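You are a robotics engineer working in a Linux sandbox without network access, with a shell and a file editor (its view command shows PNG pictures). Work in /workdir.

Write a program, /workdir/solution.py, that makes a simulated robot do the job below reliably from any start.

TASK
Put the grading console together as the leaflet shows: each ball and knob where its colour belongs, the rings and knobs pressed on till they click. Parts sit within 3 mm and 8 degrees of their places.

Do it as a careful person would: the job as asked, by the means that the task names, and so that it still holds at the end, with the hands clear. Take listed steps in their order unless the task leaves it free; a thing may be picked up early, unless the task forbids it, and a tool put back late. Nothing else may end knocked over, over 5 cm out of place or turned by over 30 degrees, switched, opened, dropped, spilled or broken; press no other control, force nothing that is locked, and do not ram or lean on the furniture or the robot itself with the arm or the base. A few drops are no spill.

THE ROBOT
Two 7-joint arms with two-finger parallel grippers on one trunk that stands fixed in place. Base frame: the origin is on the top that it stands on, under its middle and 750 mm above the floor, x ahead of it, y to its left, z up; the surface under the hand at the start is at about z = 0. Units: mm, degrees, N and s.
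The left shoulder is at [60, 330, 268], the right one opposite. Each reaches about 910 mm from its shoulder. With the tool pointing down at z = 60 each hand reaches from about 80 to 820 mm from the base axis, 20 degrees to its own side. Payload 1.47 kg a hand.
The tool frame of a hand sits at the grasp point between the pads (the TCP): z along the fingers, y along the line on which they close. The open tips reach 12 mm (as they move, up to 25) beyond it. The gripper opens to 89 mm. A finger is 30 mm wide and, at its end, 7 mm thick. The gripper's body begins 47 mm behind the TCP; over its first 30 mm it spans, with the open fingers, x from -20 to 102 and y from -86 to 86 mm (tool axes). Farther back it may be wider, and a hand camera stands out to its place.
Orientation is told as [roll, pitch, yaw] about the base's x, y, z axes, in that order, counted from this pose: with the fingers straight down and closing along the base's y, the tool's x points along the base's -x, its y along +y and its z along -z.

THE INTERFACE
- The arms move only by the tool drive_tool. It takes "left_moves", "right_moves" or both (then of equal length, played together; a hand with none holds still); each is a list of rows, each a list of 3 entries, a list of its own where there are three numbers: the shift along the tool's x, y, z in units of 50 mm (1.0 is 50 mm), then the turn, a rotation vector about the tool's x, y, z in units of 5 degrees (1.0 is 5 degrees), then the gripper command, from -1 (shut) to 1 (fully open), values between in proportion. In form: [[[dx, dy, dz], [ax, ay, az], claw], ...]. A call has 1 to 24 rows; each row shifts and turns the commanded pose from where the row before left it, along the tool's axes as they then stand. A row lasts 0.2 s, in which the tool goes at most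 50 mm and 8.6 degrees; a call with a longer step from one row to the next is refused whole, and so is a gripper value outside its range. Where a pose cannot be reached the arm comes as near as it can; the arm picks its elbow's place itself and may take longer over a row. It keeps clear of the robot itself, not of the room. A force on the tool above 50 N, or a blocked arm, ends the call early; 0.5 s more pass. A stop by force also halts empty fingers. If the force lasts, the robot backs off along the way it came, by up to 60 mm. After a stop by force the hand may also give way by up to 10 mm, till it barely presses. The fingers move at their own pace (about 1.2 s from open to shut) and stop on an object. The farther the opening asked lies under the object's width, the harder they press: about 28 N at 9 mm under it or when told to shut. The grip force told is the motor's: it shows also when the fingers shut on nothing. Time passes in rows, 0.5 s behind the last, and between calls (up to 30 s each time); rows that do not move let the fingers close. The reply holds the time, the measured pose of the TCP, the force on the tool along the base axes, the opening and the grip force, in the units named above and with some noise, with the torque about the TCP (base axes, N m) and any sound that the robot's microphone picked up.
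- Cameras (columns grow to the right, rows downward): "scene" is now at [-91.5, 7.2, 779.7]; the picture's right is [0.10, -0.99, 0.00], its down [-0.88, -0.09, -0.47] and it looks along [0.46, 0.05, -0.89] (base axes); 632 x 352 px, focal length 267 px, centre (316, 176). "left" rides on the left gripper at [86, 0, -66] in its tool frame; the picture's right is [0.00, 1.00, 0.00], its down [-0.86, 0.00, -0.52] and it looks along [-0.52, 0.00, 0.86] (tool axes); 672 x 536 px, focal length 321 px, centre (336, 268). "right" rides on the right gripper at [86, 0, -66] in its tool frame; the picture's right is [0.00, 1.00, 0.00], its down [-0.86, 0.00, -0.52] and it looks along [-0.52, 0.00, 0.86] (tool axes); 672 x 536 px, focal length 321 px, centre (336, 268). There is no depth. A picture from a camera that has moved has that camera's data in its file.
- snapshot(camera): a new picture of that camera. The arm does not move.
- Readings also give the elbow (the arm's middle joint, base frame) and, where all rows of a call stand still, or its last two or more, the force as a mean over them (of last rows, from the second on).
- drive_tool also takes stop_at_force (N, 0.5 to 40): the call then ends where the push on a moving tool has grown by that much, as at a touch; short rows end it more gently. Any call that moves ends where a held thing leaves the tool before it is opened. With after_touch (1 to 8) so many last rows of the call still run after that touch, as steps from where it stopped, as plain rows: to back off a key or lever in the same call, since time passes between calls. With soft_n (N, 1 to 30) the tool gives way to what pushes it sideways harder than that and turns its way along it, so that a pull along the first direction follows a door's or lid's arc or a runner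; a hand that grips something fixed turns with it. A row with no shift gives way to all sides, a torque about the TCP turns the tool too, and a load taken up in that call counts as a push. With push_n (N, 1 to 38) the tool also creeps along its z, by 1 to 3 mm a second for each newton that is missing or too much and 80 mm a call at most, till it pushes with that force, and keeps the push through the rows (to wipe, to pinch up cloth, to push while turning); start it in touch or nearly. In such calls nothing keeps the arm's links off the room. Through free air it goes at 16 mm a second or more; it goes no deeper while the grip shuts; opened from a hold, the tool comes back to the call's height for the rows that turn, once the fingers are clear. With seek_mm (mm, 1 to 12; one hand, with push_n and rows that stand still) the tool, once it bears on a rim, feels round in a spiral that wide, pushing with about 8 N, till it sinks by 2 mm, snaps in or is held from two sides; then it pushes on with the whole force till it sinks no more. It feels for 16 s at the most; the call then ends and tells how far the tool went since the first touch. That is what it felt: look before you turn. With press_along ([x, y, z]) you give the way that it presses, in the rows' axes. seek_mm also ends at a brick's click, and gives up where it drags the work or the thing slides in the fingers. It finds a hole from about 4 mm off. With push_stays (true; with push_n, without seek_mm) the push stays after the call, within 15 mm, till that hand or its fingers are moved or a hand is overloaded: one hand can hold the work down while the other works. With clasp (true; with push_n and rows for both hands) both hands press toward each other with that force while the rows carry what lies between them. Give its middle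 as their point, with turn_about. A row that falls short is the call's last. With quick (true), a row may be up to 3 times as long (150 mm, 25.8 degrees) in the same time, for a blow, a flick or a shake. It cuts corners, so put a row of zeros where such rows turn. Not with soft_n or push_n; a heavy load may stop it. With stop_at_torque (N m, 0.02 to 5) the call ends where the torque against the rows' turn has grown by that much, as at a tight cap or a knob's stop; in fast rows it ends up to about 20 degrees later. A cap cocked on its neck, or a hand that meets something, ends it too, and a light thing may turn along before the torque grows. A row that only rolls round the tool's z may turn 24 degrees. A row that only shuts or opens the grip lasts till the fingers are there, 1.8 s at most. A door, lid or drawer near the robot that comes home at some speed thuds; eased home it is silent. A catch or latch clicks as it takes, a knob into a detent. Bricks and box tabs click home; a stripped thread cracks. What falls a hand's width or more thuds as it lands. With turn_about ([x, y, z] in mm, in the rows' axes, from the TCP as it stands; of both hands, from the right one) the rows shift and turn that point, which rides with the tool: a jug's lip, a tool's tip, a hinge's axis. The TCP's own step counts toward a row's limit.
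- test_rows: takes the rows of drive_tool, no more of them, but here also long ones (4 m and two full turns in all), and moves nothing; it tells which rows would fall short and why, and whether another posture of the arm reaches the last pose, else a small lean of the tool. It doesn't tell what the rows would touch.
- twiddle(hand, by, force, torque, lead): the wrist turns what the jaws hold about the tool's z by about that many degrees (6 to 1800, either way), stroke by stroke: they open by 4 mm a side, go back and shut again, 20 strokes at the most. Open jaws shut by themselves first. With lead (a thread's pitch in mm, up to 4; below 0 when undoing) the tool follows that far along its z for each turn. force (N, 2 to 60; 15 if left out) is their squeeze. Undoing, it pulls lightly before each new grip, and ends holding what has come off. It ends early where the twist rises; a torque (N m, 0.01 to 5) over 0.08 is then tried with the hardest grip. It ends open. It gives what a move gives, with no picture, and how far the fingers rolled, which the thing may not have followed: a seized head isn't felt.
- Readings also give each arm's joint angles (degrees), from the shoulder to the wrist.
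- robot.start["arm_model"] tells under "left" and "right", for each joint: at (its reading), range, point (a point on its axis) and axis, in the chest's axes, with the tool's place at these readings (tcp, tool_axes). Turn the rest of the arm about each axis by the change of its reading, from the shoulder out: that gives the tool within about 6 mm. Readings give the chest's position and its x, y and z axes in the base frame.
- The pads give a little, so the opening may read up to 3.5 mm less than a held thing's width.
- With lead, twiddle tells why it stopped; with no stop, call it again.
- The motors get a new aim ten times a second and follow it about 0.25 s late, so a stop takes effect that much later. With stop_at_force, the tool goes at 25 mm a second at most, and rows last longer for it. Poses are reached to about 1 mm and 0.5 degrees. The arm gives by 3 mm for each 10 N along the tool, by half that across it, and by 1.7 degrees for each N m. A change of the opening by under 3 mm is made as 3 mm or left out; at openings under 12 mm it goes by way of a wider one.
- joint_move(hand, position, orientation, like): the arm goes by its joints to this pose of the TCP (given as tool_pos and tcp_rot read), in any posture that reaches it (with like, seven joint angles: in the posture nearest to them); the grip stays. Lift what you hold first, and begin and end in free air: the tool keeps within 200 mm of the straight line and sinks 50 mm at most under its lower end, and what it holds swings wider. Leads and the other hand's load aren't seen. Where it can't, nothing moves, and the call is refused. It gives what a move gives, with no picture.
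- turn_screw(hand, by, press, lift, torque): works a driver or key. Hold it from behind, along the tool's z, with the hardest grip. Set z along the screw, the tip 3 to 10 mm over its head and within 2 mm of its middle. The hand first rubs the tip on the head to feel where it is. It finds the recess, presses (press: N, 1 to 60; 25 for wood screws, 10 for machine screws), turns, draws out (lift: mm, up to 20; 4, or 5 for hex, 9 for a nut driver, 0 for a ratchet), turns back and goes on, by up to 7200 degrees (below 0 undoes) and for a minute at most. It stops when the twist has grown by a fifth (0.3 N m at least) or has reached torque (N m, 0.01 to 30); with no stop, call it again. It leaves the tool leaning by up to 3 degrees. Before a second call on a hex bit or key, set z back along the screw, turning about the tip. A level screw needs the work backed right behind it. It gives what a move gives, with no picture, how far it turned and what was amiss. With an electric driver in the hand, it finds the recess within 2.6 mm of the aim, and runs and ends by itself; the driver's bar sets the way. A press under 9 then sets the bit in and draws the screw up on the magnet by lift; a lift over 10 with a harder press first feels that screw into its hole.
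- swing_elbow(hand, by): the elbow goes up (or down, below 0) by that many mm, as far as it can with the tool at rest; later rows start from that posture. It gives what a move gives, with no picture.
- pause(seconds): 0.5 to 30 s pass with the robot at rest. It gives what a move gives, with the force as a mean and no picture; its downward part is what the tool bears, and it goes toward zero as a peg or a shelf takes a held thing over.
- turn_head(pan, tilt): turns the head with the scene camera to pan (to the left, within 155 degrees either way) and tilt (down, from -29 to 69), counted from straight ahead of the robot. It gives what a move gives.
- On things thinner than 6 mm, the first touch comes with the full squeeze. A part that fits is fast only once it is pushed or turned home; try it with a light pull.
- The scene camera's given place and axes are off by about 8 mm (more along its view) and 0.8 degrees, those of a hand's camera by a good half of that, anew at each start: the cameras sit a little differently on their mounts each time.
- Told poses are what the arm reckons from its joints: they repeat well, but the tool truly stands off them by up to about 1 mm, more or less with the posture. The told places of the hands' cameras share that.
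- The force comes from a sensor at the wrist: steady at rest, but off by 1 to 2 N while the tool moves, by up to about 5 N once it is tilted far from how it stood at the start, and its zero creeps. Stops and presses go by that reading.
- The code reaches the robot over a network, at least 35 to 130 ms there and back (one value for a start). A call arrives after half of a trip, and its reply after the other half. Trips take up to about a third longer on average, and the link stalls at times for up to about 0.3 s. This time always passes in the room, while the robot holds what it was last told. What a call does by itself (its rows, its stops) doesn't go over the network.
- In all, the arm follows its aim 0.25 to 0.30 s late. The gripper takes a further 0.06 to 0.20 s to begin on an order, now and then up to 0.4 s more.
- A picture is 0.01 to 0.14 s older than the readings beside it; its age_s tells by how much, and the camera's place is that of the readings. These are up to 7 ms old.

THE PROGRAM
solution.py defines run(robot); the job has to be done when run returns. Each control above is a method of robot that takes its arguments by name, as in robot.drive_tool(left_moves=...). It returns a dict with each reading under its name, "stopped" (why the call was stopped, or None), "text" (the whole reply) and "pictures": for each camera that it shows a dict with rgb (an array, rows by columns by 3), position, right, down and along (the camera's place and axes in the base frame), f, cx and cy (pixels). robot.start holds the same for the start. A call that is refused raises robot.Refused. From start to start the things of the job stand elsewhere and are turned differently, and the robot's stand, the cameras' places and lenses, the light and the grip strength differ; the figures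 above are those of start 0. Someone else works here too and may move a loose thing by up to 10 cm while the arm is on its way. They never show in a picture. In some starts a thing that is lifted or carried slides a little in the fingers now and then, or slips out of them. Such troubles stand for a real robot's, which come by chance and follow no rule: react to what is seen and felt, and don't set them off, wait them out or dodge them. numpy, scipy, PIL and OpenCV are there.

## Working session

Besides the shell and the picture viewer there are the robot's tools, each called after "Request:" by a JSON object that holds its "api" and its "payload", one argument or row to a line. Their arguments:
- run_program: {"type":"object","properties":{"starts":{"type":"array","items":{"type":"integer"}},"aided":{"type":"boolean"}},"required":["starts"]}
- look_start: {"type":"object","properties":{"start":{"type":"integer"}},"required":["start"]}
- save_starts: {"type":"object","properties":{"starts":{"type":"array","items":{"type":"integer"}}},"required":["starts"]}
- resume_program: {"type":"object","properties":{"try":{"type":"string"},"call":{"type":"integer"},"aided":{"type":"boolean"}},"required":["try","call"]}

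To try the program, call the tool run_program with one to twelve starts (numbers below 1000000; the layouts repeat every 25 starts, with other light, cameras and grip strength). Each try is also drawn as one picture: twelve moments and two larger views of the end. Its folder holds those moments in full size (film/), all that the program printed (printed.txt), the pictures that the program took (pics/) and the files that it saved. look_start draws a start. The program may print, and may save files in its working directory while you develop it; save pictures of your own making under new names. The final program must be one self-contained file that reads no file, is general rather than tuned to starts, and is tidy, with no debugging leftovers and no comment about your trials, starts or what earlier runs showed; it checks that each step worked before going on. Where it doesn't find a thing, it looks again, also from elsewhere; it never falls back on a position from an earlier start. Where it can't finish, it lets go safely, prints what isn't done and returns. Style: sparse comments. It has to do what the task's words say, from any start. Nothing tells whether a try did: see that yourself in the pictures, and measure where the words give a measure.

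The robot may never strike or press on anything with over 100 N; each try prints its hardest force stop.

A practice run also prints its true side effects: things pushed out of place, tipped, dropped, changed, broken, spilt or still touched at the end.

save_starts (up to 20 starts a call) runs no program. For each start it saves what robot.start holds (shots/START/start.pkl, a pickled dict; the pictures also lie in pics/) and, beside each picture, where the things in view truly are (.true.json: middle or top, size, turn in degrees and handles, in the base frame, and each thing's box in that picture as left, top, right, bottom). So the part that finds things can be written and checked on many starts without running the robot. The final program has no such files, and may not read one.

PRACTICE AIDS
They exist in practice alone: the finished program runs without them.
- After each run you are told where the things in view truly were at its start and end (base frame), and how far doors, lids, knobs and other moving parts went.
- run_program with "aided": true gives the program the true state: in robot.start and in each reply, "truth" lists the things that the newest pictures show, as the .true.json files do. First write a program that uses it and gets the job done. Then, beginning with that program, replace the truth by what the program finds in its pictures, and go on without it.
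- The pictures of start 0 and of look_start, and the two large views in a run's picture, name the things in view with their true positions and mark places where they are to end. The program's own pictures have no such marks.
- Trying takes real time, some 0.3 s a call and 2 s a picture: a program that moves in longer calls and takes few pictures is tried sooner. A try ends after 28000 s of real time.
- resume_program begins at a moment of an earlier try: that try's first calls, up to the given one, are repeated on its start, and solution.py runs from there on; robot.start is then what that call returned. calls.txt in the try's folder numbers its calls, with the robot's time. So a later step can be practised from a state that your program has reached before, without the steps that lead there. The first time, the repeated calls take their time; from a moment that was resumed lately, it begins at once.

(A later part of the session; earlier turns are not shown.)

```bash
cd /workdir; cat src/c_arm.py src/d_plan.py
```

```text
class Arm:
    """One arm with its gripper and camera."""

    def __init__(self, robot, name):
        self.robot, self.name = robot, name
        model, chest = robot.start['arm_model'][name], np.array(robot.start['chest position'])
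        self.model_angles, self.limits = np.array(model['at']), np.array(model['range'])
        self.pivots, self.spins = np.array(model['point']) + chest, unit(np.array(model['axis']))
        self.model_tool = Frame(np.array(model['tcp']) + chest, np.array(model['tool_axes']).T)
        self.shoulder = self.pivots[0]
        self.mount, self.white = np.zeros(6), np.ones(3)
        self.asked_width, self.held, self.clicked = FULL_OPEN, None, False
        self.read(robot.start)

    def read(self, reply):
        position, (roll, lean, yaw), self.joints, self.force, self.width = (
            np.array(reply[f'{self.name}_{key}'], float)
            for key in ('tool_pos', 'tcp_rot', 'joint angles', 'ft_force', 'grip_width'))
        self.pose = Frame(position, tool_axes(yaw, lean, roll))
        sounds = str(reply.get('heard', ''))
        if 'snap' in sounds or 'pop' in sounds:
            self.clicked = sounds.rfind('snap') > sounds.rfind('pop')

    def call(self, control, **arguments):
        try:
            reply = getattr(self.robot, control)(**arguments)
        except self.robot.Refused as refusal:
            raise Refusal(f'{control} was refused: {refusal}') from None
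        self.read(reply)
        if self.held and self.width < self.asked_width + 6:
            part, self.held = self.pose.part_to_base(self.held), None
            raise Slip(part)
        return bool(reply['stopped'])

    def forward(self, joints):
        """The tool's pose, and a point on each joint's axis with its direction."""
        axes, shift, pivots, spins = np.eye(3), np.zeros(3), [], []
        for pivot, spin, step in zip(self.pivots, self.spins, turn(self.spins * (joints - self.model_angles)[:, None])):
            pivots.append(axes @ pivot + shift)
            spins.append(axes @ spin)
            shift, axes = shift + axes @ (pivot - step @ pivot), axes @ step
        return Frame(axes @ self.model_tool.origin + shift, axes @ self.model_tool.axes), np.array(pivots), np.array(spins)

    def inverse(self, pose, swivel):
        """The elbow-up joint angles for this pose with the third joint at swivel, or None."""
        wrist = pose.to_base([0, 0, -240]) - self.shoulder
        if not 190 < norm(wrist) < 800:
            return None
        joints = np.array([heading(wrist) * self.spins[0, 2], 0, swivel, 125, 0, 55, 0.0])
        tool, _, spins = self.forward(joints)
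        have, want = tool.axes[:, 1], pose.axes[:, 1]
        joints[6] = np.degrees(np.arctan2(np.cross(have, want) @ spins[6], have @ want))
        free = [0, 1, 3, 4, 5, 6]
        for _ in range(25):
            tool, pivots, spins = self.forward(joints)
            error = np.r_[pose.origin - tool.origin, 200 * tool.axes @ np.radians(turn_between(tool.axes, pose.axes))]
            if norm(error) < 0.3:
                joints = np.r_[joints[:6], wrap(joints[6])]
                inside = (joints > self.limits[:, 0] + 5) & (joints < self.limits[:, 1] - 5)
                return joints if inside.all() and joints[3] > 25 and joints[5] > 12 else None
            jacobian = np.c_[np.cross(spins, tool.origin - pivots), 200 * spins].T[:, free]
            step = np.degrees(np.linalg.solve(jacobian.T @ jacobian + 25 * np.eye(6), jacobian.T @ error))
            joints[free] += step * min(1, 25 / abs(step).max())
        return None

    def link_gap(self, joints, bench):
        tool, pivots, _ = self.forward(joints)
        spine = np.r_[np.linspace(pivots[3], pivots[4], 9), np.linspace(pivots[5], tool.to_base([0, 0, -170]), 4)]
        return min(bench.wall_gap(spine).min(), spine[:, 2].min() - BOARD_TOP) - 48

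    def posture(self, bench, *poses):
        """Joint angles for the first pose, from which the others are in reach too, or None."""
        for swivel in (0, 30, -30, 55, -55):
            found = []
            for pose in poses:
                joints = self.inverse(pose, swivel)
                if joints is None or self.link_gap(joints, bench) < 8 or found and abs(joints - found[0]).max() > 70:
                    break
                found.append(joints)
            else:
                return found[0]
        return None

    def twist(self, pose):
        """How far the wrist is wound at this pose, from the middle of its range."""
        return wrap(pose.yaw - heading(pose.origin - self.shoulder) - 180)

    def body(self):
        """Points on the hand and on what it holds, in the tool's frame."""
        points = gripper_points(round(float(self.width)))
        return np.r_[points, hull_points(self.held)] if self.held else points

    def drive(self, rows, **options):
        claw = 2 * self.asked_width / FULL_OPEN - 1
        rows = [[(shift / 50).tolist(), (about / 5).tolist(), claw] for shift, about in rows]
        return any(self.call('drive_tool', **{f'{self.name}_moves': rows[i:i + 24]}, **options)
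                   for i in range(0, len(rows), 24))

    def line(self, goal, step=30.0, **options):
        """Moves the tool straight to the goal; tells whether it was stopped."""
        shift, about = goal.origin - self.pose.origin, turn_between(self.pose.axes, goal.axes)
        count = int(max(1, np.ceil(norm(shift) / step), np.ceil(norm(about) / 6)))
        return self.drive([(shift @ self.pose.axes @ turn(about * i / count) / count, about / count)
                           for i in range(count)], **options)

    def feel(self, goal, force, step=2.5):
        return self.line(goal, step, stop_at_force=force)

    def rise(self, height):
        """Lifts the hand straight up till its lowest point is this high."""
        missing = height - self.pose.to_base(self.body())[:, 2].min()
        if missing > 2 and self.line(self.pose.shifted(missing * UP), 20.0):
            raise Setback('the hand was stopped on its way up')

    def grip(self, width):
        if width != self.asked_width:
            self.asked_width = float(width)
            self.drive([(np.zeros(3), np.zeros(3))])

    def swing_gap(self, start, end, bench):
        """The clearance at steps along a move by the joints."""
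        body, gaps = self.body(), []
        for joints in np.linspace(start, end, 3 + int(max(abs(end - start)[:6].max() / 4, abs(end - start)[6] / 15))):
            gaps.append(min(bench.air_gap(self.forward(joints)[0].to_base(body)).min(), self.link_gap(joints, bench)))
        return np.array(gaps)

    def route(self, goal, joints, bench):
        """Stops (pose, joints) on a clear way to the goal, as low as may be."""
        def tucked(pose, lift, radius):
            out = pose.origin - self.shoulder
            inward = (np.clip(norm(out[:2]), *radius) - norm(out[:2])) * level(heading(out))
            return pose.shifted(lift * UP + inward)

        for radius, lift in product(((0, 900), (300, 420), (250, 280)), (0, 25, 60, 120, 200)):
            vias = [tucked(pose, lift, radius) for pose in (self.pose, goal)]
            for chosen in ([vias[1]], [vias[0]], vias) if lift or radius[0] else ([],):
                stops = [(pose, self.posture(bench, pose)) for pose in chosen] + [(goal, joints)]
                if any(q is None for _, q in stops):
                    continue
                path = [self.joints] + [q for _, q in stops]
                gaps = np.concatenate([self.swing_gap(a, b, bench) for a, b in zip(path, path[1:])])
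                if gaps.min() >= min(10, gaps[0] - 1, gaps[-1] - 1):
                    return stops
        raise Refusal('there is no clear way for the arm')

    def travel(self, goal, joints, bench):
        if norm(goal.origin - self.pose.origin) < 40 and abs(joints - self.joints).max() < 15:
            stopped = self.line(goal)
        else:
            self.rise(CARRY_HEIGHT)
            stopped = any(self.swing(pose, q) for pose, q in self.route(goal, joints, bench))
        if stopped or norm(goal.origin - self.pose.origin) > 8:
            raise Refusal('the arm did not get where it was sent')

    def swing(self, pose, joints):
        angles = Rotation.from_matrix(pose.axes @ TOOL_DOWN).as_euler('xyz', degrees=True)
        return self.call('joint_move', hand=self.name, position=pose.origin.tolist(),
                         orientation=angles.tolist(), like=joints.tolist())

    def park(self, bench):
        outward = 65.0 * np.sign(self.shoulder[1])
        spot = self.shoulder + 290 * level(outward) + 40 * UP
        if norm(self.pose.origin - spot) > 10:
            pose = Frame(spot, tool_axes(outward + 180 + np.clip(self.twist(self.pose), -140, 140)))
            self.travel(pose, self.inverse(pose, 0), bench)

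    def look(self):
        view = View(self.robot.snapshot(camera=self.name)['pictures'][self.name], self.mount, self.white)
        view.mask_gripper(self.pose, self.width, 1 if self.mount.any() else 18)
        return view
@dataclass
class Plan:
    cost: float
    arm: Arm
    pose: Frame
    width: float = 0.0
    held: Part = None
    hover: Frame = None
    joints: np.ndarray = None

    def at_hand(self):
        """Whether the arm already hovers about where this plan begins."""
        pose = self.arm.pose
        return norm(self.hover.origin - pose.origin) < 25 and norm(turn_between(pose.axes, self.hover.axes)) < 12


def pose_for(held, part, yaw):
    """The tool's pose that makes the held part coincide with the given one."""
    axes = tool_axes(yaw)
    axes = tipping(axes @ held.axis, part.axis) @ axes
    return Frame(part.centre - axes @ held.centre, axes)


def grips(part):
    """Ways to hold a part, as (cost, the part in the tool's frame, the tool's yaws)."""
    kind = part.kind
    tip = tip_reach(2 * kind.radius)
    depths, least = {BALL: ((6, 0), (2.5, 4)), RING: ((3.5, 0), (2, 3)), KNOB: ((5.5, 0), (1.5, 2), (-3, 7))}[kind], 1.0
    if part.lying:
        depths = ((8.5, 0), (5, 3))
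    leans = (0, -10, -20, 15, 30, 45, 60) if part.lying else (0, -15, 15, -30, 30)
    for (depth, cost), lean, x in product(depths, leans, (0, -4, 4, -8, 8, -11, 11)):
        sine, cosine = np.sin(np.radians(lean)), np.cos(np.radians(lean))
        inside = (depth - (15 * np.sign(lean) + x) * sine) / cosine
        if inside < min(least, depth):
            continue
        held = replace(part, centre=np.array([x, 0, tip - inside]), axis=np.array([sine, 0, -cosine]))
        cost += 0.04 * x * x + 0.2 * abs(lean) * (not part.lying) + max(0, depth - inside)
        if part.upright:
            yield cost, held, np.arange(0, 360, 15.0)
        elif part.lying:
            for side in (-1, 1):
                held = replace(held, axis=side * np.array([cosine, 0, sine]))
                yield cost + min(set_down_leans(held), default=[99])[0], held, [heading(-side * part.axis)]
        else:
            held = replace(held, axis=-held.axis)
            yield cost + min(set_down_leans(held), default=[99])[0], held, np.arange(0, 360, 15.0)


def set_down_leans(held):
    """(cost, lean, the tool's height) for setting a held part down so that it stands, or else lies."""
    slant = np.degrees(np.arctan2(held.axis[0], -held.axis[2]))
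    body = gripper_points(round(2 * held.kind.radius))
    for lean in np.r_[np.clip(slant, -30, 62), np.arange(-20, 63, 10.25) if held.kind is KNOB else []]:
        tool = Frame(np.zeros(3), tool_axes(0, lean))
        part, off = tool.part_to_base(held), abs(wrap(slant - lean))
        height = part.half_height - part.centre[2]
        drop = max(0, (2 + 8 * (body[:, 2] < -10) - tool.to_base(body)[:, 2]).max() - height)
        if off < 31 or held.kind is RING:
            yield 0.2 * off + 2.5 * drop + 0.02 * abs(lean), lean, height + drop
        elif abs(off - 90) < 31:
            yield 30 + 0.2 * abs(off - 90) + 2.5 * drop, lean, height + drop


class Planner:
    """Picks hands and poses; costs weigh tight room, awkward grips and long ways."""

    def __init__(self, arms, bench):
        self.arms, self.bench = arms, bench
        self.active = arms[0]
        self.failed = []

    @staticmethod
    def strain(arm, point):
        across = -np.sign(arm.shoulder[1]) * point[1]
        return 0.03 * max(0, norm((point - arm.shoulder)[:2]) - 580) + 0.02 * max(0, across - 80)

    def effort(self, arm, pose):
        winding = abs(arm.twist(pose) - arm.twist(arm.pose))
        shunned = sum(other is arm and norm(pose.origin[:2] - bad.origin[:2]) < 40
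                      and norm(turn_between(pose.axes, bad.axes)) < 25 for other, bad in self.failed)
        return (self.strain(arm, pose.origin) + 0.008 * winding + 1.5 * (winding > 7)
                + 3 * (arm is not self.active) + 12 * shunned)

    def crowding(self, pose, widths, skip):
        body = np.concatenate([gripper_points(round(w)) for w in widths])
        points, bulky = pose.to_base(body), 5 * (body[:, 2] < -10)
        floor = (self.bench.floor_gap(points) - bulky).min()
        gap = (self.bench.gap(points, skip) - bulky).min() if floor > 0.3 else -np.inf
        return 8 * max(0, 1.9 - floor) + 0.25 * max(0, 9 - gap) ** 2 if gap > -1 else np.inf

    def cheapest(self, plans, surcharge, descend=True):
        """The best plan that its arm can carry out, or None."""
        best, lowest, costs = None, np.inf, [p.cost + self.effort(p.arm, p.pose) for p in plans]
        for i in np.argsort(costs):
            if costs[i] >= lowest - 0.3:
                break
            plan = plans[i]
            if norm((plan.pose.origin - plan.arm.shoulder)[:2]) > 850:
                continue
            plan.hover = plan.pose
            if descend:
                body = np.r_[gripper_points(round(plan.width)), hull_points(plan.held)]
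                plan.hover = plan.pose.shifted(max(35, CARRY_HEIGHT - plan.pose.to_base(body)[:, 2].min()) * UP)
            plan.cost = costs[i] + surcharge(plan)
            if plan.cost < lowest:
                plan.joints = plan.arm.posture(self.bench, plan.hover, *[plan.pose] * descend)
                if plan.joints is not None:
                    plan.cost += 0.06 * abs(plan.joints[2])
                    if plan.cost < lowest:
                        best, lowest = plan, plan.cost
        return best

    def view(self, target, distance, sights, arms=None):
        """A look at the target along one of the sights, each (cost, yaw, angle from the vertical)."""
        plans = []
        for arm, (cost, yaw, tilt), (extra, lean) in product(arms or self.arms, sights, ((0, 18), (2, 0), (2, 34))):
            eye = target + distance * (np.cos(np.radians(tilt)) * UP - np.sin(np.radians(tilt)) * level(yaw))
            axes = tool_axes(yaw, lean - tilt)
            plans.append(Plan(cost + extra, arm, Frame(eye - axes @ CAMERA, axes)))

        def surcharge(plan):
            blocked = self.bench.air_gap(plan.pose.to_base(plan.arm.body())).min() < 15
            return np.inf if blocked or self.bench.hides(target[None], plan.pose.to_base(CAMERA))[0] else 0

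        return self.cheapest(plans, surcharge, descend=False)

    def grasp(self, part, seat):
        size = 2 * part.kind.radius
        plans = []
        for arm in self.arms:
            seating = self.seating(arm, next(grips(seat.part(self.bench.frame)))[1], seat)
            onward = self.strain(arm, seating.pose.origin) if seating else 30
            for (cost, held, yaws), (spare, extra) in product(grips(part), ((16, 0), (9, 3))):
                plans += [Plan(cost + extra + onward * part.upright, arm, pose_for(held, part, yaw), size + spare, held)
                          for yaw in yaws]

        def surcharge(plan):
            cost = self.crowding(plan.pose, (plan.width, size), part.centre)
            if np.isfinite(cost):
                cost += 12 * self.bench.hides(hull_points(part) + 2 * UP, plan.hover.to_base(CAMERA)).mean()
            return cost

        return self.cheapest(plans, surcharge)

    def seating(self, arm, held, seat):
        if held.axis[2] > -0.78:
            return None
        part, size = seat.part(self.bench.frame), 2 * seat.kind.radius
        plans = []
        for yaw in np.arange(-180, 180, 15.0):
            pose = pose_for(held, part, self.bench.frame.yaw + yaw)
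            drop = max(0, PLATE_TOP + 2 - pose.to_base(gripper_points(round(size)))[:, 2].min())
            if drop < (16 if seat.kind is BALL else 3):
                plans.append(Plan(0.025 * abs(yaw), arm, pose.shifted(drop * UP), size + 11, held))
        return self.cheapest(plans, lambda plan: self.crowding(plan.pose, (size, plan.width), part.centre))

    def pressing(self, seat):
        part = seat.part(self.bench.frame)
        width = {BALL: 51, RING: 44, KNOB: 0}[seat.kind]
        held = Part(seat.kind, (tip_reach(width) + part.half_height) * UP, -UP)
        plans = [Plan(0.01 * abs(yaw), arm, pose_for(held, part, self.bench.frame.yaw + yaw), width, held)
                 for arm in self.arms for yaw in np.arange(-180, 180, 15.0)]
        return self.cheapest(plans, lambda plan: self.crowding(plan.pose, (width,), part.centre))

    def free_spots(self, held, seat):
        """Flat, roomy spots for a part on its way to the seat, as (cost, spot)."""
        bench, here = self.bench, self.active.pose.origin
        spots = bench.frame.to_base(list(product(range(-245, 130, 20), range(-400, 401, 20), [0])))
        spots[:, 2] = bench.floor(spots)
        round_about = spots[:, None] + (held.kind.radius + 20) * level(np.arange(0, 360, 30))
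        flat = (bench.floor_gap(round_about + 5 * UP).min(1) > 4.9) & (bench.floor(round_about) == spots[:, 2:]).all(1)
        room = bench.gap(spots + 10 * UP) - held.kind.radius
        goal = seat.part(bench.frame).centre
        taker = min(self.arms, key=lambda arm: norm(goal - arm.shoulder) - 130 * (arm is self.active))
        cost = 0.15 * np.maximum(0, 65 - room) + 0.01 * norm((spots - here)[:, :2]) + 0.005 * norm(spots - goal)
        for arm in (self.active, taker):
            cost += 0.1 * np.maximum(0, abs(norm((spots - arm.shoulder)[:, :2]) - 450) - 150)
        chosen = []
        for i in np.argsort(cost):
            if flat[i] and room[i] > 30 and spots[i, 2] < PLATE_TOP and all(norm(spots[i] - s) > 35 for _, s in chosen):
                chosen.append((cost[i], spots[i]))
        return chosen[:14]

    def set_down(self, held, seat):
        size, plans = 2 * held.kind.radius, []
        for (cost, spot), (extra, lean, height), yaw in product(
                self.free_spots(held, seat), sorted(set_down_leans(held))[:4], np.arange(0, 360, 22.5)):
            axes = tool_axes(yaw, lean)
            origin = spot - axes @ held.centre * [1, 1, 0] + height * UP
            plans.append(Plan(cost + extra, self.active, Frame(origin, axes), size + 14, held))

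        def surcharge(plan):
            cost, part = self.crowding(plan.pose, (size, plan.width), None), plan.pose.part_to_base(held)
            if part.lying and np.isfinite(cost):
                regrip = Frame(part.centre + 18 * UP, tool_axes(heading(-part.axis)))
                if plan.arm.posture(self.bench, regrip) is None:
                    return np.inf
                cost += self.crowding(regrip, (plan.width,), None)
            return cost

        return self.cheapest(plans, surcharge)
```

```bash
cd /workdir; cat src/e_job.py; cat dev/extra.py dev/mock.py dev/build.py
```

```text
class Job:
    def __init__(self, robot):
        self.robot = robot
        self.arms = [Arm(robot, 'left'), Arm(robot, 'right')]
        self.bench = Bench([arm.shoulder for arm in self.arms])
        self.planner = Planner(self.arms, self.bench)
        self.last_seen = None
        self.misses = 0

    @property
    def arm(self):
        return self.planner.active

    def go(self, plan):
        if plan is None:
            raise Setback('no hand can get there')
        if plan.arm is not self.arm:
            self.arm.park(self.bench)
            self.planner.active = plan.arm
        try:
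            plan.arm.travel(plan.hover, plan.joints, self.bench)
        except Refusal:
            self.planner.failed.append((plan.arm, plan.pose))
            raise

    def look_at(self, target, distance, sights=FROM_ABOVE, arms=None):
        """A picture of the target, or None if no camera gets to see it."""
        for _ in range(3):
            plan = self.planner.view(target, distance, sights, arms)
            if plan is None:
                return None
            try:
                self.go(plan)
                return self.arm.look()
            except Refusal:
                continue

    def find_console(self):
        for arm in self.arms:
            arm.park(self.bench)
        for pan, tilt in ((0, 60), (35, 55), (-35, 55), (0, 42)):
            self.robot.turn_head(pan=pan, tilt=tilt)
            for guess in console_guesses(View(self.robot.snapshot(camera='scene')['pictures']['scene'])):
                self.bench.frame = guess
                view = self.look_at(guess.to_base([*SOCKETS[1], PLATE_TOP]), 300)
                frame, score = fit_console(view, self.bench, 40) if view else (None, 0)
                if score > 0.4:
                    self.bench.frame = Frame.flat(*frame.origin[:2], frame.yaw)
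                    return view
        raise Setback('the console was not found')

    def calibrate_hand(self, arm, views):
        """Finds how the hand's camera sits on its mount, from looks at the console from several sides."""
        yaws = [arm.pose.yaw for _ in views]
        sightings = [(view, fit_console(view, self.bench, 12)[0]) for view in views]
        for distance in (300, 170, 190, 220, 260)[len(views):]:
            sights = [(cost + 40 * sum(abs(wrap(yaw - used)) < 85 for used in yaws), yaw, tilt)
                      for cost, yaw, tilt in FROM_ABOVE]
            view = self.look_at(self.bench.frame.to_base([*SOCKETS[1], PLATE_TOP]), distance, sights, [arm])
            frame, score = fit_console(view, self.bench, 14) if view else (None, 0)
            if score > 0.4:
                yaws.append(arm.pose.yaw)
                sightings.append((view, frame))
            if len(sightings) == 3:
                break
        if len(sightings) < 2:
            raise Setback(f'the {arm.name} camera did not get a clear look at the console')
        arm.mount, self.bench.frame = calibrate(sightings, self.bench)
        arm.white = light_cast([view for view, _ in sightings], self.bench.frame)

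    def get_ready(self):
        view = self.find_console()
        first = self.arm
        for arm in sorted(self.arms, key=lambda arm: arm is not first):
            self.calibrate_hand(arm, [view] if arm is first else [])
            for spot in self.bench.frame.to_base(SURVEY):
                if arm is min(self.arms, key=lambda other: abs(norm((spot - other.shoulder)[:2]) - 380)):
                    self.scan(self.look_at(spot, 290, arms=[arm]))
        self.bench.seats = ([Seat(BALL, c, s) for c, s in zip(BALL_ORDER, SOCKETS)]
                            + [Seat(RING, 'silver', s) for s in SOCKETS]
                            + [Seat(KNOB, c, s) for c, s in zip(KNOB_ORDER, SHAFTS)])

    def scan(self, view):
        """Brings the list of loose parts up to date with a picture; gives those that it shows."""
        if view is None:
            return []
        found, kept = find_parts(view, self.bench), []
        for old in self.bench.parts:
            new = next((p for p in found if p.overlaps(old)), None)
            if new is None:
                rim = hull_points(old)
                plain = view.sees(rim).all() and not self.bench.hides(rim + 2 * UP, view.eye).any()
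                if not (plain and norm(old.centre - view.eye) < max(old.distance - 40, 260)):
                    kept.append(old)
            elif new.distance > max(old.distance + 30, 260) and new.score < old.score + 0.15:
                found.remove(new)
                kept.append(old)
            elif old.way_known and new.kind is old.kind and abs(new.axis @ old.axis) > 0.9:
                new.axis, new.way_known = new.axis * np.sign(new.axis @ old.axis), True
        self.bench.parts = kept + found
        return found

    def find(self, seat):
        """The loose parts for this seat; looks round, from where it was last seen, till there is one."""
        spots = list(self.bench.frame.to_base(SURVEY + WIDER_SURVEY))
        if self.last_seen is not None:
            spots.sort(key=lambda spot: norm(spot - self.last_seen))
            spots.insert(0, self.last_seen * [1, 1, 0] + 20 * UP)
        looks = [(spot, 290, FROM_ABOVE) for spot in spots] + [(spot, 230, FROM_ASIDE) for spot in spots[:10]]
        while not any(map(seat.takes, self.bench.parts)):
            if not looks:
                raise Missing('it is nowhere to be seen')
            self.scan(self.look_at(*looks.pop(0)))
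        return [part for part in self.bench.parts if seat.takes(part)]

    def tell_ends(self, knob):
        """Points a lying knob's axis away from the end with the hole."""
        contrasts = {}
        for side in (1, -1):
            sights = [(0.1 * abs(off) + 0.1 * abs(tilt - 48), heading(-side * knob.axis) + off, tilt)
                      for off in (0, -20, 20, -35, 35) for tilt in (48, 38, 28)]
            view = self.look_at(knob.centre + side * KNOB.height / 2 * knob.axis, 205, sights)
            if view:
                seen = fit_resting(view, knob, 4.0, self.bench)
                if seen.score < 0.35:
                    self.scan(view)
                    raise Setback('it no longer lies as it did')
                contrasts[side] = bore_contrast(view, seen)
        if not contrasts:
            raise Setback('neither of its ends can be seen')
        knob.axis = knob.axis * (1 if contrasts.get(-1, BORE_CONTRAST) > contrasts.get(1, BORE_CONTRAST) else -1)
        knob.way_known = True

    def line_up(self, seat):
        """Hovers over the part for this seat and gives the plan to grasp it."""
        parts = self.find(seat)
        best = max(p.score for p in parts)
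        part = min(parts, key=lambda p: (p.score < best - 0.2, norm(p.centre - seat.part(self.bench.frame).centre)))
        fresh = False
        for _ in range(5):
            self.last_seen = part.centre
            if part.lying and not part.way_known:
                self.tell_ends(part)
                fresh = False
            plan = self.planner.grasp(part, seat)
            if plan is None:
                self.scan(self.look_at(part.centre, 200))
                raise Setback('there is no room to grasp it')
            if fresh and plan.at_hand():
                return part, plan
            self.go(plan)
            self.arm.grip(plan.width)
            view = self.arm.look()
            seen = [p for p in self.scan(view) if seat.takes(p)]
            if not seen:
                self.bench.parts = [p for p in self.bench.parts if p is not part]
                raise Setback('it is not where it was')
            part, fresh = min(seen, key=lambda p: norm(p.centre - self.last_seen)), True
            if part.kind is KNOB and part.upright and bore_contrast(view, part) > BORE_CONTRAST:
                part.axis = -UP
        raise Setback('the hand could not be lined up with it')

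    def fetch(self, seat):
        part, plan = self.line_up(seat)
        arm, size = self.arm, 2 * seat.kind.radius
        arm.grip(plan.width)
        arm.line(plan.pose.shifted(30 * UP * (part.centre[2] < 40) + 15 * UP))
        arm.feel(plan.pose, 6, step=4)
        if norm(arm.pose.origin - plan.pose.origin) > 3.5:
            self.planner.failed.append((arm, plan.pose))
            raise Setback('the hand met something on its way down')
        arm.grip(size - 12)
        if not size - 4.5 < arm.width < size + 2:
            arm.grip(plan.width)
            raise Setback('the fingers did not close on it')
        self.bench.parts.remove(part)
        held = arm.pose.part_to_local(part)
        arm.held = replace(held, centre=held.centre * [1, 0, 1], axis=unit(held.axis * [1, 0, 1]))
        if part.kind is BALL:
            arm.held.axis = -UP
        self.misses = 0
        arm.rise(CARRY_HEIGHT)

    def deliver(self, seat):
        """Carries the held part to its seat, or to a free spot if it has to be gripped anew."""
        arm, view = self.arm, None
        for _ in range(5):
            seating = self.misses < 2 and self.planner.seating(arm, arm.held, seat)
            plan = seating or self.planner.set_down(arm.held, seat)
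            if view and plan and plan.at_hand():
                return self.insert(seat, plan, view) if seating else self.set_down(plan)
            self.go(plan)
            view = arm.look()
            arm.held = fit_held(view, arm.pose, arm.held)
            if not seating:
                self.scan(view)
        raise Setback('no place was found to let go of it')

    def set_down(self, plan):
        arm = self.arm
        arm.line(plan.pose.shifted(25 * UP))
        arm.feel(plan.pose.shifted(-1.0 * UP), 4, step=2)
        if arm.pose.origin[2] > plan.pose.origin[2] + 5:
            self.planner.failed.append((arm, plan.pose))
            raise Setback('the spot to set it down was not free')
        self.release(plan.width)

    def release(self, width):
        arm = self.arm
        part, arm.held = arm.pose.part_to_base(arm.held), None
        arm.grip(width)
        self.last_seen = part.centre
        arm.rise(CARRY_HEIGHT)

    def insert(self, seat, plan, view):
        arm = self.arm
        frame, score = fit_console(view, self.bench, 4)
        goal = plan.pose
        if score > 0.35:
            goal = goal.shifted(seat.part(frame).centre - seat.part(self.bench.frame).centre)
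        arm.clicked = False
        above = goal.shifted((15 if seat.kind is KNOB else 12) * UP)
        arm.line(above)
        if norm((arm.pose.origin - above.origin)[:2]) > 0.35:
            arm.line(above)
        arm.feel(goal.shifted(-(0 if seat.kind is BALL else 2) * UP), 7, step=1.2)
        if seat.kind is KNOB and arm.pose.origin[2] > goal.origin[2] + 4.5:
            arm.drive([(np.zeros(3), np.zeros(3))] * 6, push_n=8, seek_mm=4, press_along=(-UP @ arm.pose.axes).tolist())
        if arm.pose.origin[2] > goal.origin[2] + 4.5:
            self.misses += 1
            raise Setback('it did not slide onto its seat')
        seat.filled = True
        self.release(plan.width)
        seat.clicked = arm.clicked

    def secure(self, seat):
        """Checks that the part sits on its seat, and presses it home if it has to click."""
        plan = self.planner.pressing(seat)
        self.go(plan)
        arm, expected = self.arm, seat.part(self.bench.frame)
        view = arm.look()
        part = fit_seated(view, expected)
        if not is_seated(view, part, expected):
            seat.filled = seat.clicked = False
            self.last_seen = expected.centre
            self.scan(view)
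            raise Setback('it is not on its seat')
        if seat.kind is not BALL:
            touch = plan.pose.shifted((part.centre - expected.centre) * [1, 1, 0])
            arm.grip(plan.width)
            arm.clicked = seat.clicked
            for force in (24, 32, 40):
                arm.line(touch.shifted(4 * UP))
                arm.feel(touch.shifted(-19 * UP), force, step=1.0)
                if arm.clicked:
                    break
            arm.rise(CARRY_HEIGHT)
            seat.clicked = arm.clicked
            if not seat.clicked:
                self.planner.failed.append((arm, plan.pose))
                raise Setback('it did not click')
        seat.done = True

    def complete(self, seat):
        self.last_seen, setbacks = None, 0
        for _ in range(30):
            try:
                if self.arm.held:
                    self.deliver(seat)
                elif seat.filled:
                    self.secure(seat)
                else:
                    self.fetch(seat)
            except Setback as setback:
                print(f'{seat}: {setback}')
                setbacks += 1
                if isinstance(setback, Slip):
                    self.last_seen = setback.part.centre
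                    self.arm.call('pause', seconds=1.5)
                if isinstance(setback, Missing) or setbacks > 8:
                    break
                with suppress(Setback):
                    self.arm.rise(CARRY_HEIGHT)
            if seat.done:
                break
        self.let_go(seat)

    def let_go(self, seat):
        """Leaves the hand empty and lifted."""
        arm = self.arm
        with suppress(Setback):
            if arm.held:
                self.misses = 2
                self.deliver(seat)
        with suppress(Setback):
            if arm.held:
                arm.feel(arm.pose.shifted(-arm.pose.origin[2] * UP), 4)
                self.release(2 * arm.held.kind.radius + 12)
            arm.rise(CARRY_HEIGHT)

    def inspect(self):
        """Looks over the console and reopens the seats whose part is not seen in place."""
        view = self.look_at(self.bench.frame.to_base([0, 0, PLATE_TOP]), 240)
        for seat in self.bench.seats:
            expected = seat.part(self.bench.frame)
            if seat.done and not (view and is_seated(view, fit_seated(view, expected), expected)):
                seat.done = False

    def assemble(self):
        self.get_ready()
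        for round_ in range(3):
            for seat in self.bench.seats:
                beneath = [s for s in self.bench.seats if s.spot == seat.spot and s.kind is BALL and s is not seat]
                if not seat.done and all(s.done for s in beneath):
                    self.complete(seat)
            if round_ == 0:
                self.inspect()
            if all(seat.done for seat in self.bench.seats):
                break


def run(robot):
    job = Job(robot)
    try:
        job.assemble()
    except Setback as setback:
        print(f'Stopped: {setback}')
    with suppress(Setback):
        job.arm.park(job.bench)
    left = [str(seat) for seat in job.bench.seats if not seat.done] if job.bench.seats else ['the whole console']
    print('Not done: ' + '; '.join(left) if left else 'The console is put together.')
import pickle as _pk, time as _tm, traceback as _tb, copy as _cp, sys as _sys
_LOG, _LOOKS, _JOB = [], [], []
def _r(v, n=1): return np.round(np.asarray(v, float), n).tolist()
def _p(p): return f'{p.colour} {p.kind.name} {_r(p.centre)} {_r(p.axis, 2)} s{p.score:.2f}'
def _d(p): return dict(kind=p.kind.name, centre=p.centre.copy(), axis=p.axis.copy(), colour=p.colour, score=p.score, distance=p.distance)
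def _log(*a): _LOG.append(' '.join(map(str, a)))
_print = print
def print(*a): _log('!!', *a); _print(f'[{_CALLS[0]}]', *a)
_CALLS = [0]
class _Spy:
    def __init__(s, robot): s._r = robot; s.start = robot.start; s.Refused = robot.Refused
    def __getattr__(s, n):
        def f(**k):
            r = getattr(s._r, n)(**k); _CALLS[0] += 1
            h = k.get('hand') or ('left' if 'left_moves' in k else 'right' if 'right_moves' in k else None)
            if h:
                _log(f' {_CALLS[0]} t{r["clock"]} {n[:5]} {h[0]}', {a: b for a, b in k.items() if a in ('stop_at_force', 'seek_mm')} or '', r[h + '_tool_pos'], r[h + '_tcp_rot'], 'F', r[h + '_ft_force'], 'w', r[h + '_grip_width'],
                     _r(r[h + '_joint angles'], 0) if n == 'joint_move' else '', (r['stopped'] or '')[:110], r.get('heard', ''))
            return r
        return f
def _look(self, f=Arm.look):
    v = f(self); b = _JOB[0].bench; why = _sys._getframe(1).f_code.co_name
    if why == 'look_at': why = _sys._getframe(2).f_code.co_name
    _LOOKS.append(dict(call=_CALLS[0], arm=self.name, why=why, pose=(self.pose.origin, self.pose.axes), width=float(self.width), mount=self.mount, white=self.white,
                       frame=(*b.frame.origin[:2], b.frame.yaw), parts=[_d(p) for p in b.parts], filled=[s.filled for s in b.seats], held=self.held and _d(self.held)))
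    _log(f' {_CALLS[0]} LOOK {why}'); return v
Arm.look = _look
def _wrap(name, show):
    f = globals()[name]
    def g(*a):
        t = _tm.process_time(); r = f(*a); _log('   ', name, show(r, *a), f'{_tm.process_time() - t:.1f}s'); return r
    globals()[name] = g
_wrap('find_parts', lambda r, *a: ' | '.join(map(_p, r)))
_wrap('fit_held', lambda r, v, t, h: f'{_p(h)} -> {_p(r)}')
_wrap('fit_seated', lambda r, v, e: f'{_r(r.centre - e.centre)} {_p(r)}')
_wrap('fit_console', lambda r, v, b, s: f'{_r(r[0].origin - b.frame.origin, 2)} {r[0].yaw - b.frame.yaw:.2f} s{r[1]:.2f}')
_wrap('calibrate', lambda r, *a: f'{_r(r[0], 2)} {_r(r[1].origin, 2)} {r[1].yaw:.2f}')
_wrap('bore_contrast', lambda r, *a: f'{r:.3f}')
def _go(self, plan, f=Job.go):
    if plan: _log('  PLAN', _sys._getframe(1).f_code.co_name, plan.arm.name, f'cost {plan.cost:.1f}', _r(plan.pose.origin), _r(plan.joints, 0), plan.width, _p(plan.held) if plan.held else '')
    f(self, plan)
Job.go = _go
def _complete(self, seat, f=Job.complete): _log('====', seat); f(self, seat)
Job.complete = _complete
def _init(self, robot, f=Job.__init__): _JOB[:] = [self]; f(self, robot)
Job.__init__ = _init
def run(robot, f=run):
    t = _tm.time(), _tm.process_time()
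    try: f(_Spy(robot))
    except Exception: _print(_tb.format_exc()[-1200:])
    finally:
        open('log.txt', 'w').write('\n'.join(_LOG)); _pk.dump(_LOOKS, open('looks.pkl', 'wb'))
        _print(f'calls {_CALLS[0]} looks {len(_LOOKS)} seeks {sum("seek_mm" in l for l in _LOG)} real {_tm.time() - t[0]:.0f} cpu {_tm.process_time() - t[1]:.0f}')
import os; os.environ['OMP_NUM_THREADS']=os.environ['OPENBLAS_NUM_THREADS']='1'
import sys,pickle,time,json; sys.path.insert(0,'dev')
import core; from core import *
def truth(s):
    th={}
    for c in ['scene','left','right']:
        for t in json.load(open(f'shots/{s}/pics/000_{c}.true.json'))['things']: th[(t['name'],tuple(t['centre']))]=t
    th=list(th.values()); b=[t for t in th if 'body' in t['name']][0]
    bench=Bench([(60,330,268),(60,-330,268)]); bench.frame=Frame.flat(*b['centre'][:2],b['yaw']+90); parts=[]
    if s==16: th.append(dict(name='blue encoder knob',centre=[85,5,10],tilt=0,yaw=0))
    for t in th:
        n=t['name']; c=np.array(t['centre'],float)
        if 'ring' in n: p=bench.resting_ring(c[:2]); p.colour='silver'
        elif 'trackball' in n: p=Part(BALL,c,colour=n.split()[0])
        elif 'knob' in n:
            p=Part(KNOB,c,colour=n.split()[0])
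            if t['tilt']>60: p.axis=level(t['yaw']+90.)
            else: p.centre[2]-=.5
        else: continue
        p.score=.8; p.distance=200; parts.append(p)
    return bench.frame,parts
class Mock:
    class Refused(Exception): pass
    def __init__(s,n):
        s.start=pickle.load(open(f'shots/{n}/start.pkl','rb')); s.st={k:v for k,v in s.start.items() if k.startswith(('left_','right_'))}; s.st['stopped']=None
        s.frame,s.parts=truth(n); s.arms={h:Arm(s,h) for h in('left','right')}; s.held=None; s.log=[]; s.t=0
    def set(s,h,pose,q):
        s.st[h+'_tool_pos']=pose.origin; s.st[h+'_tcp_rot']=Rotation.from_matrix(pose.axes@TOOL_DOWN).as_euler('xyz',degrees=True); s.st[h+'_joint angles']=q; s.arms[h].read(s.st)
    def joint_move(s,hand,position,orientation,like):
        s.t+=1+abs(np.array(like)-s.arms[hand].joints).max()/50; s.log.append('j')
        s.set(hand,Frame(np.array(position),tool_axes(*orientation[::-1])),np.array(like)); return dict(s.st)
    def turn_head(s,**k): pass
    def pause(s,**k): return dict(s.st)
    def drive_tool(s,left_moves=None,right_moves=None,stop_at_force=None,**k):
        h='left' if left_moves else 'right'; a=s.arms[h]; p=a.pose; rows=left_moves or right_moves; s.t+=.5+.2*len(rows)
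        for d,r,g in rows:
            assert norm(np.array(d))<=1 and norm(np.array(r))*5<=8.6 and -1<=g<=1
            p=Frame(p.to_base(np.array(d)*50),p.axes@turn(np.array(r)*5))
        q=a.inverse(p,a.joints[2])
        if q is None: print('   unreachable line',h,np.round(p.origin),round(p.yaw)); q=a.joints
        s.set(h,p,q); w=(g+1)/2*89
        if s.held and w>2*s.held.kind.radius:
            part=p.part_to_base(s.held); s.held=None
            if norm(s.frame.to_local(part.centre)[:2]-np.array(SOCKETS+SHAFTS)).min()>3:
                z=JOB.bench.floor(part.centre)
                if part.axis[2]>.7: part.axis=UP.copy(); part.centre[2]=z+part.kind.height/2
                else: part.axis=unit(part.axis*[1,1,0]); part.centre[2]=z+11
                s.parts.append(part)
        elif not s.held:
            for part in s.parts:
                if norm(part.centre-p.to_base([0,0,20]))<18 and w<2*part.kind.radius: s.held=p.part_to_local(part); s.parts.remove(part); break
        s.st[h+'_grip_width']=2*s.held.kind.radius if s.held else w
        return dict(s.st,**({'heard':'snap'} if (stop_at_force or 0)>20 else {}))
    def snapshot(s,camera):
        s.log.append('p')
        if camera=='scene': return s.start
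        p=s.arms[camera].pose; A=p.axes@np.array([[0,1,0],[-.856,0,-.517],[-.517,0,.856]]).T
        return {'pictures':{camera:dict(rgb=np.zeros((536,672,3),np.uint8),position=p.to_base(CAMERA),right=A[:,0],down=A[:,1],along=A[:,2],f=321,cx=336,cy=268)}}
for n in map(int,sys.argv[1:]):
    m=Mock(n); t0=time.time()
    core.console_guesses=lambda v:[m.frame]; core.fit_console=lambda v,b,r:(m.frame,1); core.calibrate=lambda s,b:(np.ones(6)*1e-3,m.frame); core.light_cast=lambda *a:np.ones(3)
    core.find_parts=lambda v,b:[replace(p,distance=norm(p.centre-v.eye),way_known=False) for p in m.parts if v.sees(hull_points(p)).mean()>.6 and norm(p.centre-v.eye)<480 and not b.hides(p.centre[None]+5*UP,v.eye)[0]]
    core.fit_held=lambda v,t,h:h; core.fit_seated=lambda v,p:p; core.is_seated=lambda *a:True; core.fit_resting=lambda v,p,r,b:p
    core.bore_contrast=lambda v,p:.4*((v.eye-p.centre)@p.axis<0)
    JOB=Job(m); out=[]
    def fetch(self,seat,f=Job.fetch):
        f(self,seat); h=self.arm.held; c=self._c
        out.append(f"{seat.colour[:3]}{seat.kind.name[0]}:{self.arm.name[0]}{c.cost:.0f}"+(f"[x{h.centre[0]:.0f} z{h.centre[2]:.0f} s{np.degrees(np.arctan2(h.axis[0],-h.axis[2])):.0f} w{c.width:.0f} j{c.joints[2]:.0f}]" if c.cost>10.5 else ''))
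    def line_up(self,seat,f=Job.line_up): r=f(self,seat); self._c=r[1]; return r
    def set_down(self,plan,f=Job.set_down): out.append(f"(down {plan.cost:.0f} {np.round(m.frame.to_local(plan.pose.origin)).astype(int).tolist()} l{np.degrees(np.arcsin(plan.pose.axes[2,0])):.0f})"); f(self,plan)
    JOB.fetch=fetch.__get__(JOB); JOB.line_up=line_up.__get__(JOB); JOB.set_down=set_down.__get__(JOB)
    JOB.assemble()
    print(n,f"done {sum(s.done for s in JOB.bench.seats)} jm {m.log.count('j')} pics {m.log.count('p')} T {m.t:.0f} cpu {time.time()-t0:.0f}",' '.join(out),flush=True)
import glob,sys
src='\n\n'.join(open(f).read() for f in sorted(glob.glob('/workdir/src/[a-z]_*.py')))
open('/workdir/dev/core.py','w').write(src)
if len(sys.argv)>1:
    extra=''.join('\n\n'+open(f).read() for f in sys.argv[1:] if f!='clean')
    open('/workdir/solution.py','w').write(src+extra)
```

```bash
cd /workdir; wc -l runs/007_start*/log.txt; grep -n '====\|!!' runs/007_start0/log.txt | cut -c1-130 | head -120
```

```text
  1878 runs/007_start0/log.txt
  3199 runs/007_start2/log.txt
  5077 total
54:==== blue ball at y = 108 on the console
382:==== grey ball at y = 0 on the console
392:!! grey ball at y = 0 on the console: the fingers did not close on it
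402:!! grey ball at y = 0 on the console: the fingers did not close on it
412:!! grey ball at y = 0 on the console: the fingers did not close on it
418:!! grey ball at y = 0 on the console: it is not where it was
423:!! grey ball at y = 0 on the console: it is not where it was
446:==== orange ball at y = -108 on the console
452:!! orange ball at y = -108 on the console: it is not where it was
856:==== silver ring at y = 0 on the console
862:!! silver ring at y = 0 on the console: it is not where it was
867:!! silver ring at y = 0 on the console: it is not where it was
869:!! silver ring at y = 0 on the console: joint_move was refused: it found no way there; nothing moved
871:!! silver ring at y = 0 on the console: joint_move was refused: it found no way there; nothing moved
873:!! silver ring at y = 0 on the console: joint_move was refused: it found no way there; nothing moved
875:!! silver ring at y = 0 on the console: joint_move was refused: it found no way there; nothing moved
877:!! silver ring at y = 0 on the console: joint_move was refused: it found no way there; nothing moved
879:!! silver ring at y = 0 on the console: joint_move was refused: it found no way there; nothing moved
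881:!! silver ring at y = 0 on the console: joint_move was refused: it found no way there; nothing moved
882:==== red knob at y = 128 on the console
911:==== green knob at y = 64 on the console
940:==== blue knob at y = 0 on the console
969:==== yellow knob at y = -64 on the console
982:!! yellow knob at y = -64 on the console: it slipped out of the fingers
1029:!! yellow knob at y = -64 on the console: it slipped out of the fingers
1062:==== white knob at y = -128 on the console
1104:==== blue ball at y = 108 on the console
1431:==== orange ball at y = -108 on the console
1454:==== silver ring at y = 0 on the console
1456:!! silver ring at y = 0 on the console: joint_move was refused: it found no way there; nothing moved
1458:!! silver ring at y = 0 on the console: joint_move was refused: it found no way there; nothing moved
1460:!! silver ring at y = 0 on the console: joint_move was refused: it found no way there; nothing moved
1462:!! silver ring at y = 0 on the console: joint_move was refused: it found no way there; nothing moved
1464:!! silver ring at y = 0 on the console: joint_move was refused: it found no way there; nothing moved
1466:!! silver ring at y = 0 on the console: joint_move was refused: it found no way there; nothing moved
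1468:!! silver ring at y = 0 on the console: joint_move was refused: it found no way there; nothing moved
1470:!! silver ring at y = 0 on the console: joint_move was refused: it found no way there; nothing moved
1472:!! silver ring at y = 0 on the console: joint_move was refused: it found no way there; nothing moved
1473:==== silver ring at y = -108 on the console
1475:!! silver ring at y = -108 on the console: joint_move was refused: it found no way there; nothing moved
1477:!! silver ring at y = -108 on the console: joint_move was refused: it found no way there; nothing moved
1479:!! silver ring at y = -108 on the console: joint_move was refused: it found no way there; nothing moved
1481:!! silver ring at y = -108 on the console: joint_move was refused: it found no way there; nothing moved
1483:!! silver ring at y = -108 on the console: joint_move was refused: it found no way there; nothing moved
1485:!! silver ring at y = -108 on the console: joint_move was refused: it found no way there; nothing moved
1487:!! silver ring at y = -108 on the console: joint_move was refused: it found no way there; nothing moved
1489:!! silver ring at y = -108 on the console: joint_move was refused: it found no way there; nothing moved
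1491:!! silver ring at y = -108 on the console: joint_move was refused: it found no way there; nothing moved
1492:==== red knob at y = 128 on the console
1501:==== green knob at y = 64 on the console
1509:==== blue ball at y = 108 on the console
1840:==== silver ring at y = 0 on the console
1842:!! silver ring at y = 0 on the console: joint_move was refused: it found no way there; nothing moved
1844:!! silver ring at y = 0 on the console: joint_move was refused: it found no way there; nothing moved
1846:!! silver ring at y = 0 on the console: joint_move was refused: it found no way there; nothing moved
1848:!! silver ring at y = 0 on the console: joint_move was refused: it found no way there; nothing moved
1850:!! silver ring at y = 0 on the console: joint_move was refused: it found no way there; nothing moved
1852:!! silver ring at y = 0 on the console: joint_move was refused: it found no way there; nothing moved
1854:!! silver ring at y = 0 on the console: joint_move was refused: it found no way there; nothing moved
1856:!! silver ring at y = 0 on the console: joint_move was refused: it found no way there; nothing moved
1858:!! silver ring at y = 0 on the console: joint_move was refused: it found no way there; nothing moved
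1859:==== silver ring at y = -108 on the console
1861:!! silver ring at y = -108 on the console: joint_move was refused: it found no way there; nothing moved
1863:!! silver ring at y = -108 on the console: joint_move was refused: it found no way there; nothing moved
1865:!! silver ring at y = -108 on the console: joint_move was refused: it found no way there; nothing moved
1867:!! silver ring at y = -108 on the console: joint_move was refused: it found no way there; nothing moved
1869:!! silver ring at y = -108 on the console: joint_move was refused: it found no way there; nothing moved
1871:!! silver ring at y = -108 on the console: joint_move was refused: it found no way there; nothing moved
1873:!! silver ring at y = -108 on the console: joint_move was refused: it found no way there; nothing moved
1875:!! silver ring at y = -108 on the console: joint_move was refused: it found no way there; nothing moved
1877:!! silver ring at y = -108 on the console: joint_move was refused: it found no way there; nothing moved
1879:!! Not done: blue ball at y = 108 on the console; silver ring at y = 108 on the console; silver ring at y = 0 on the console;
```

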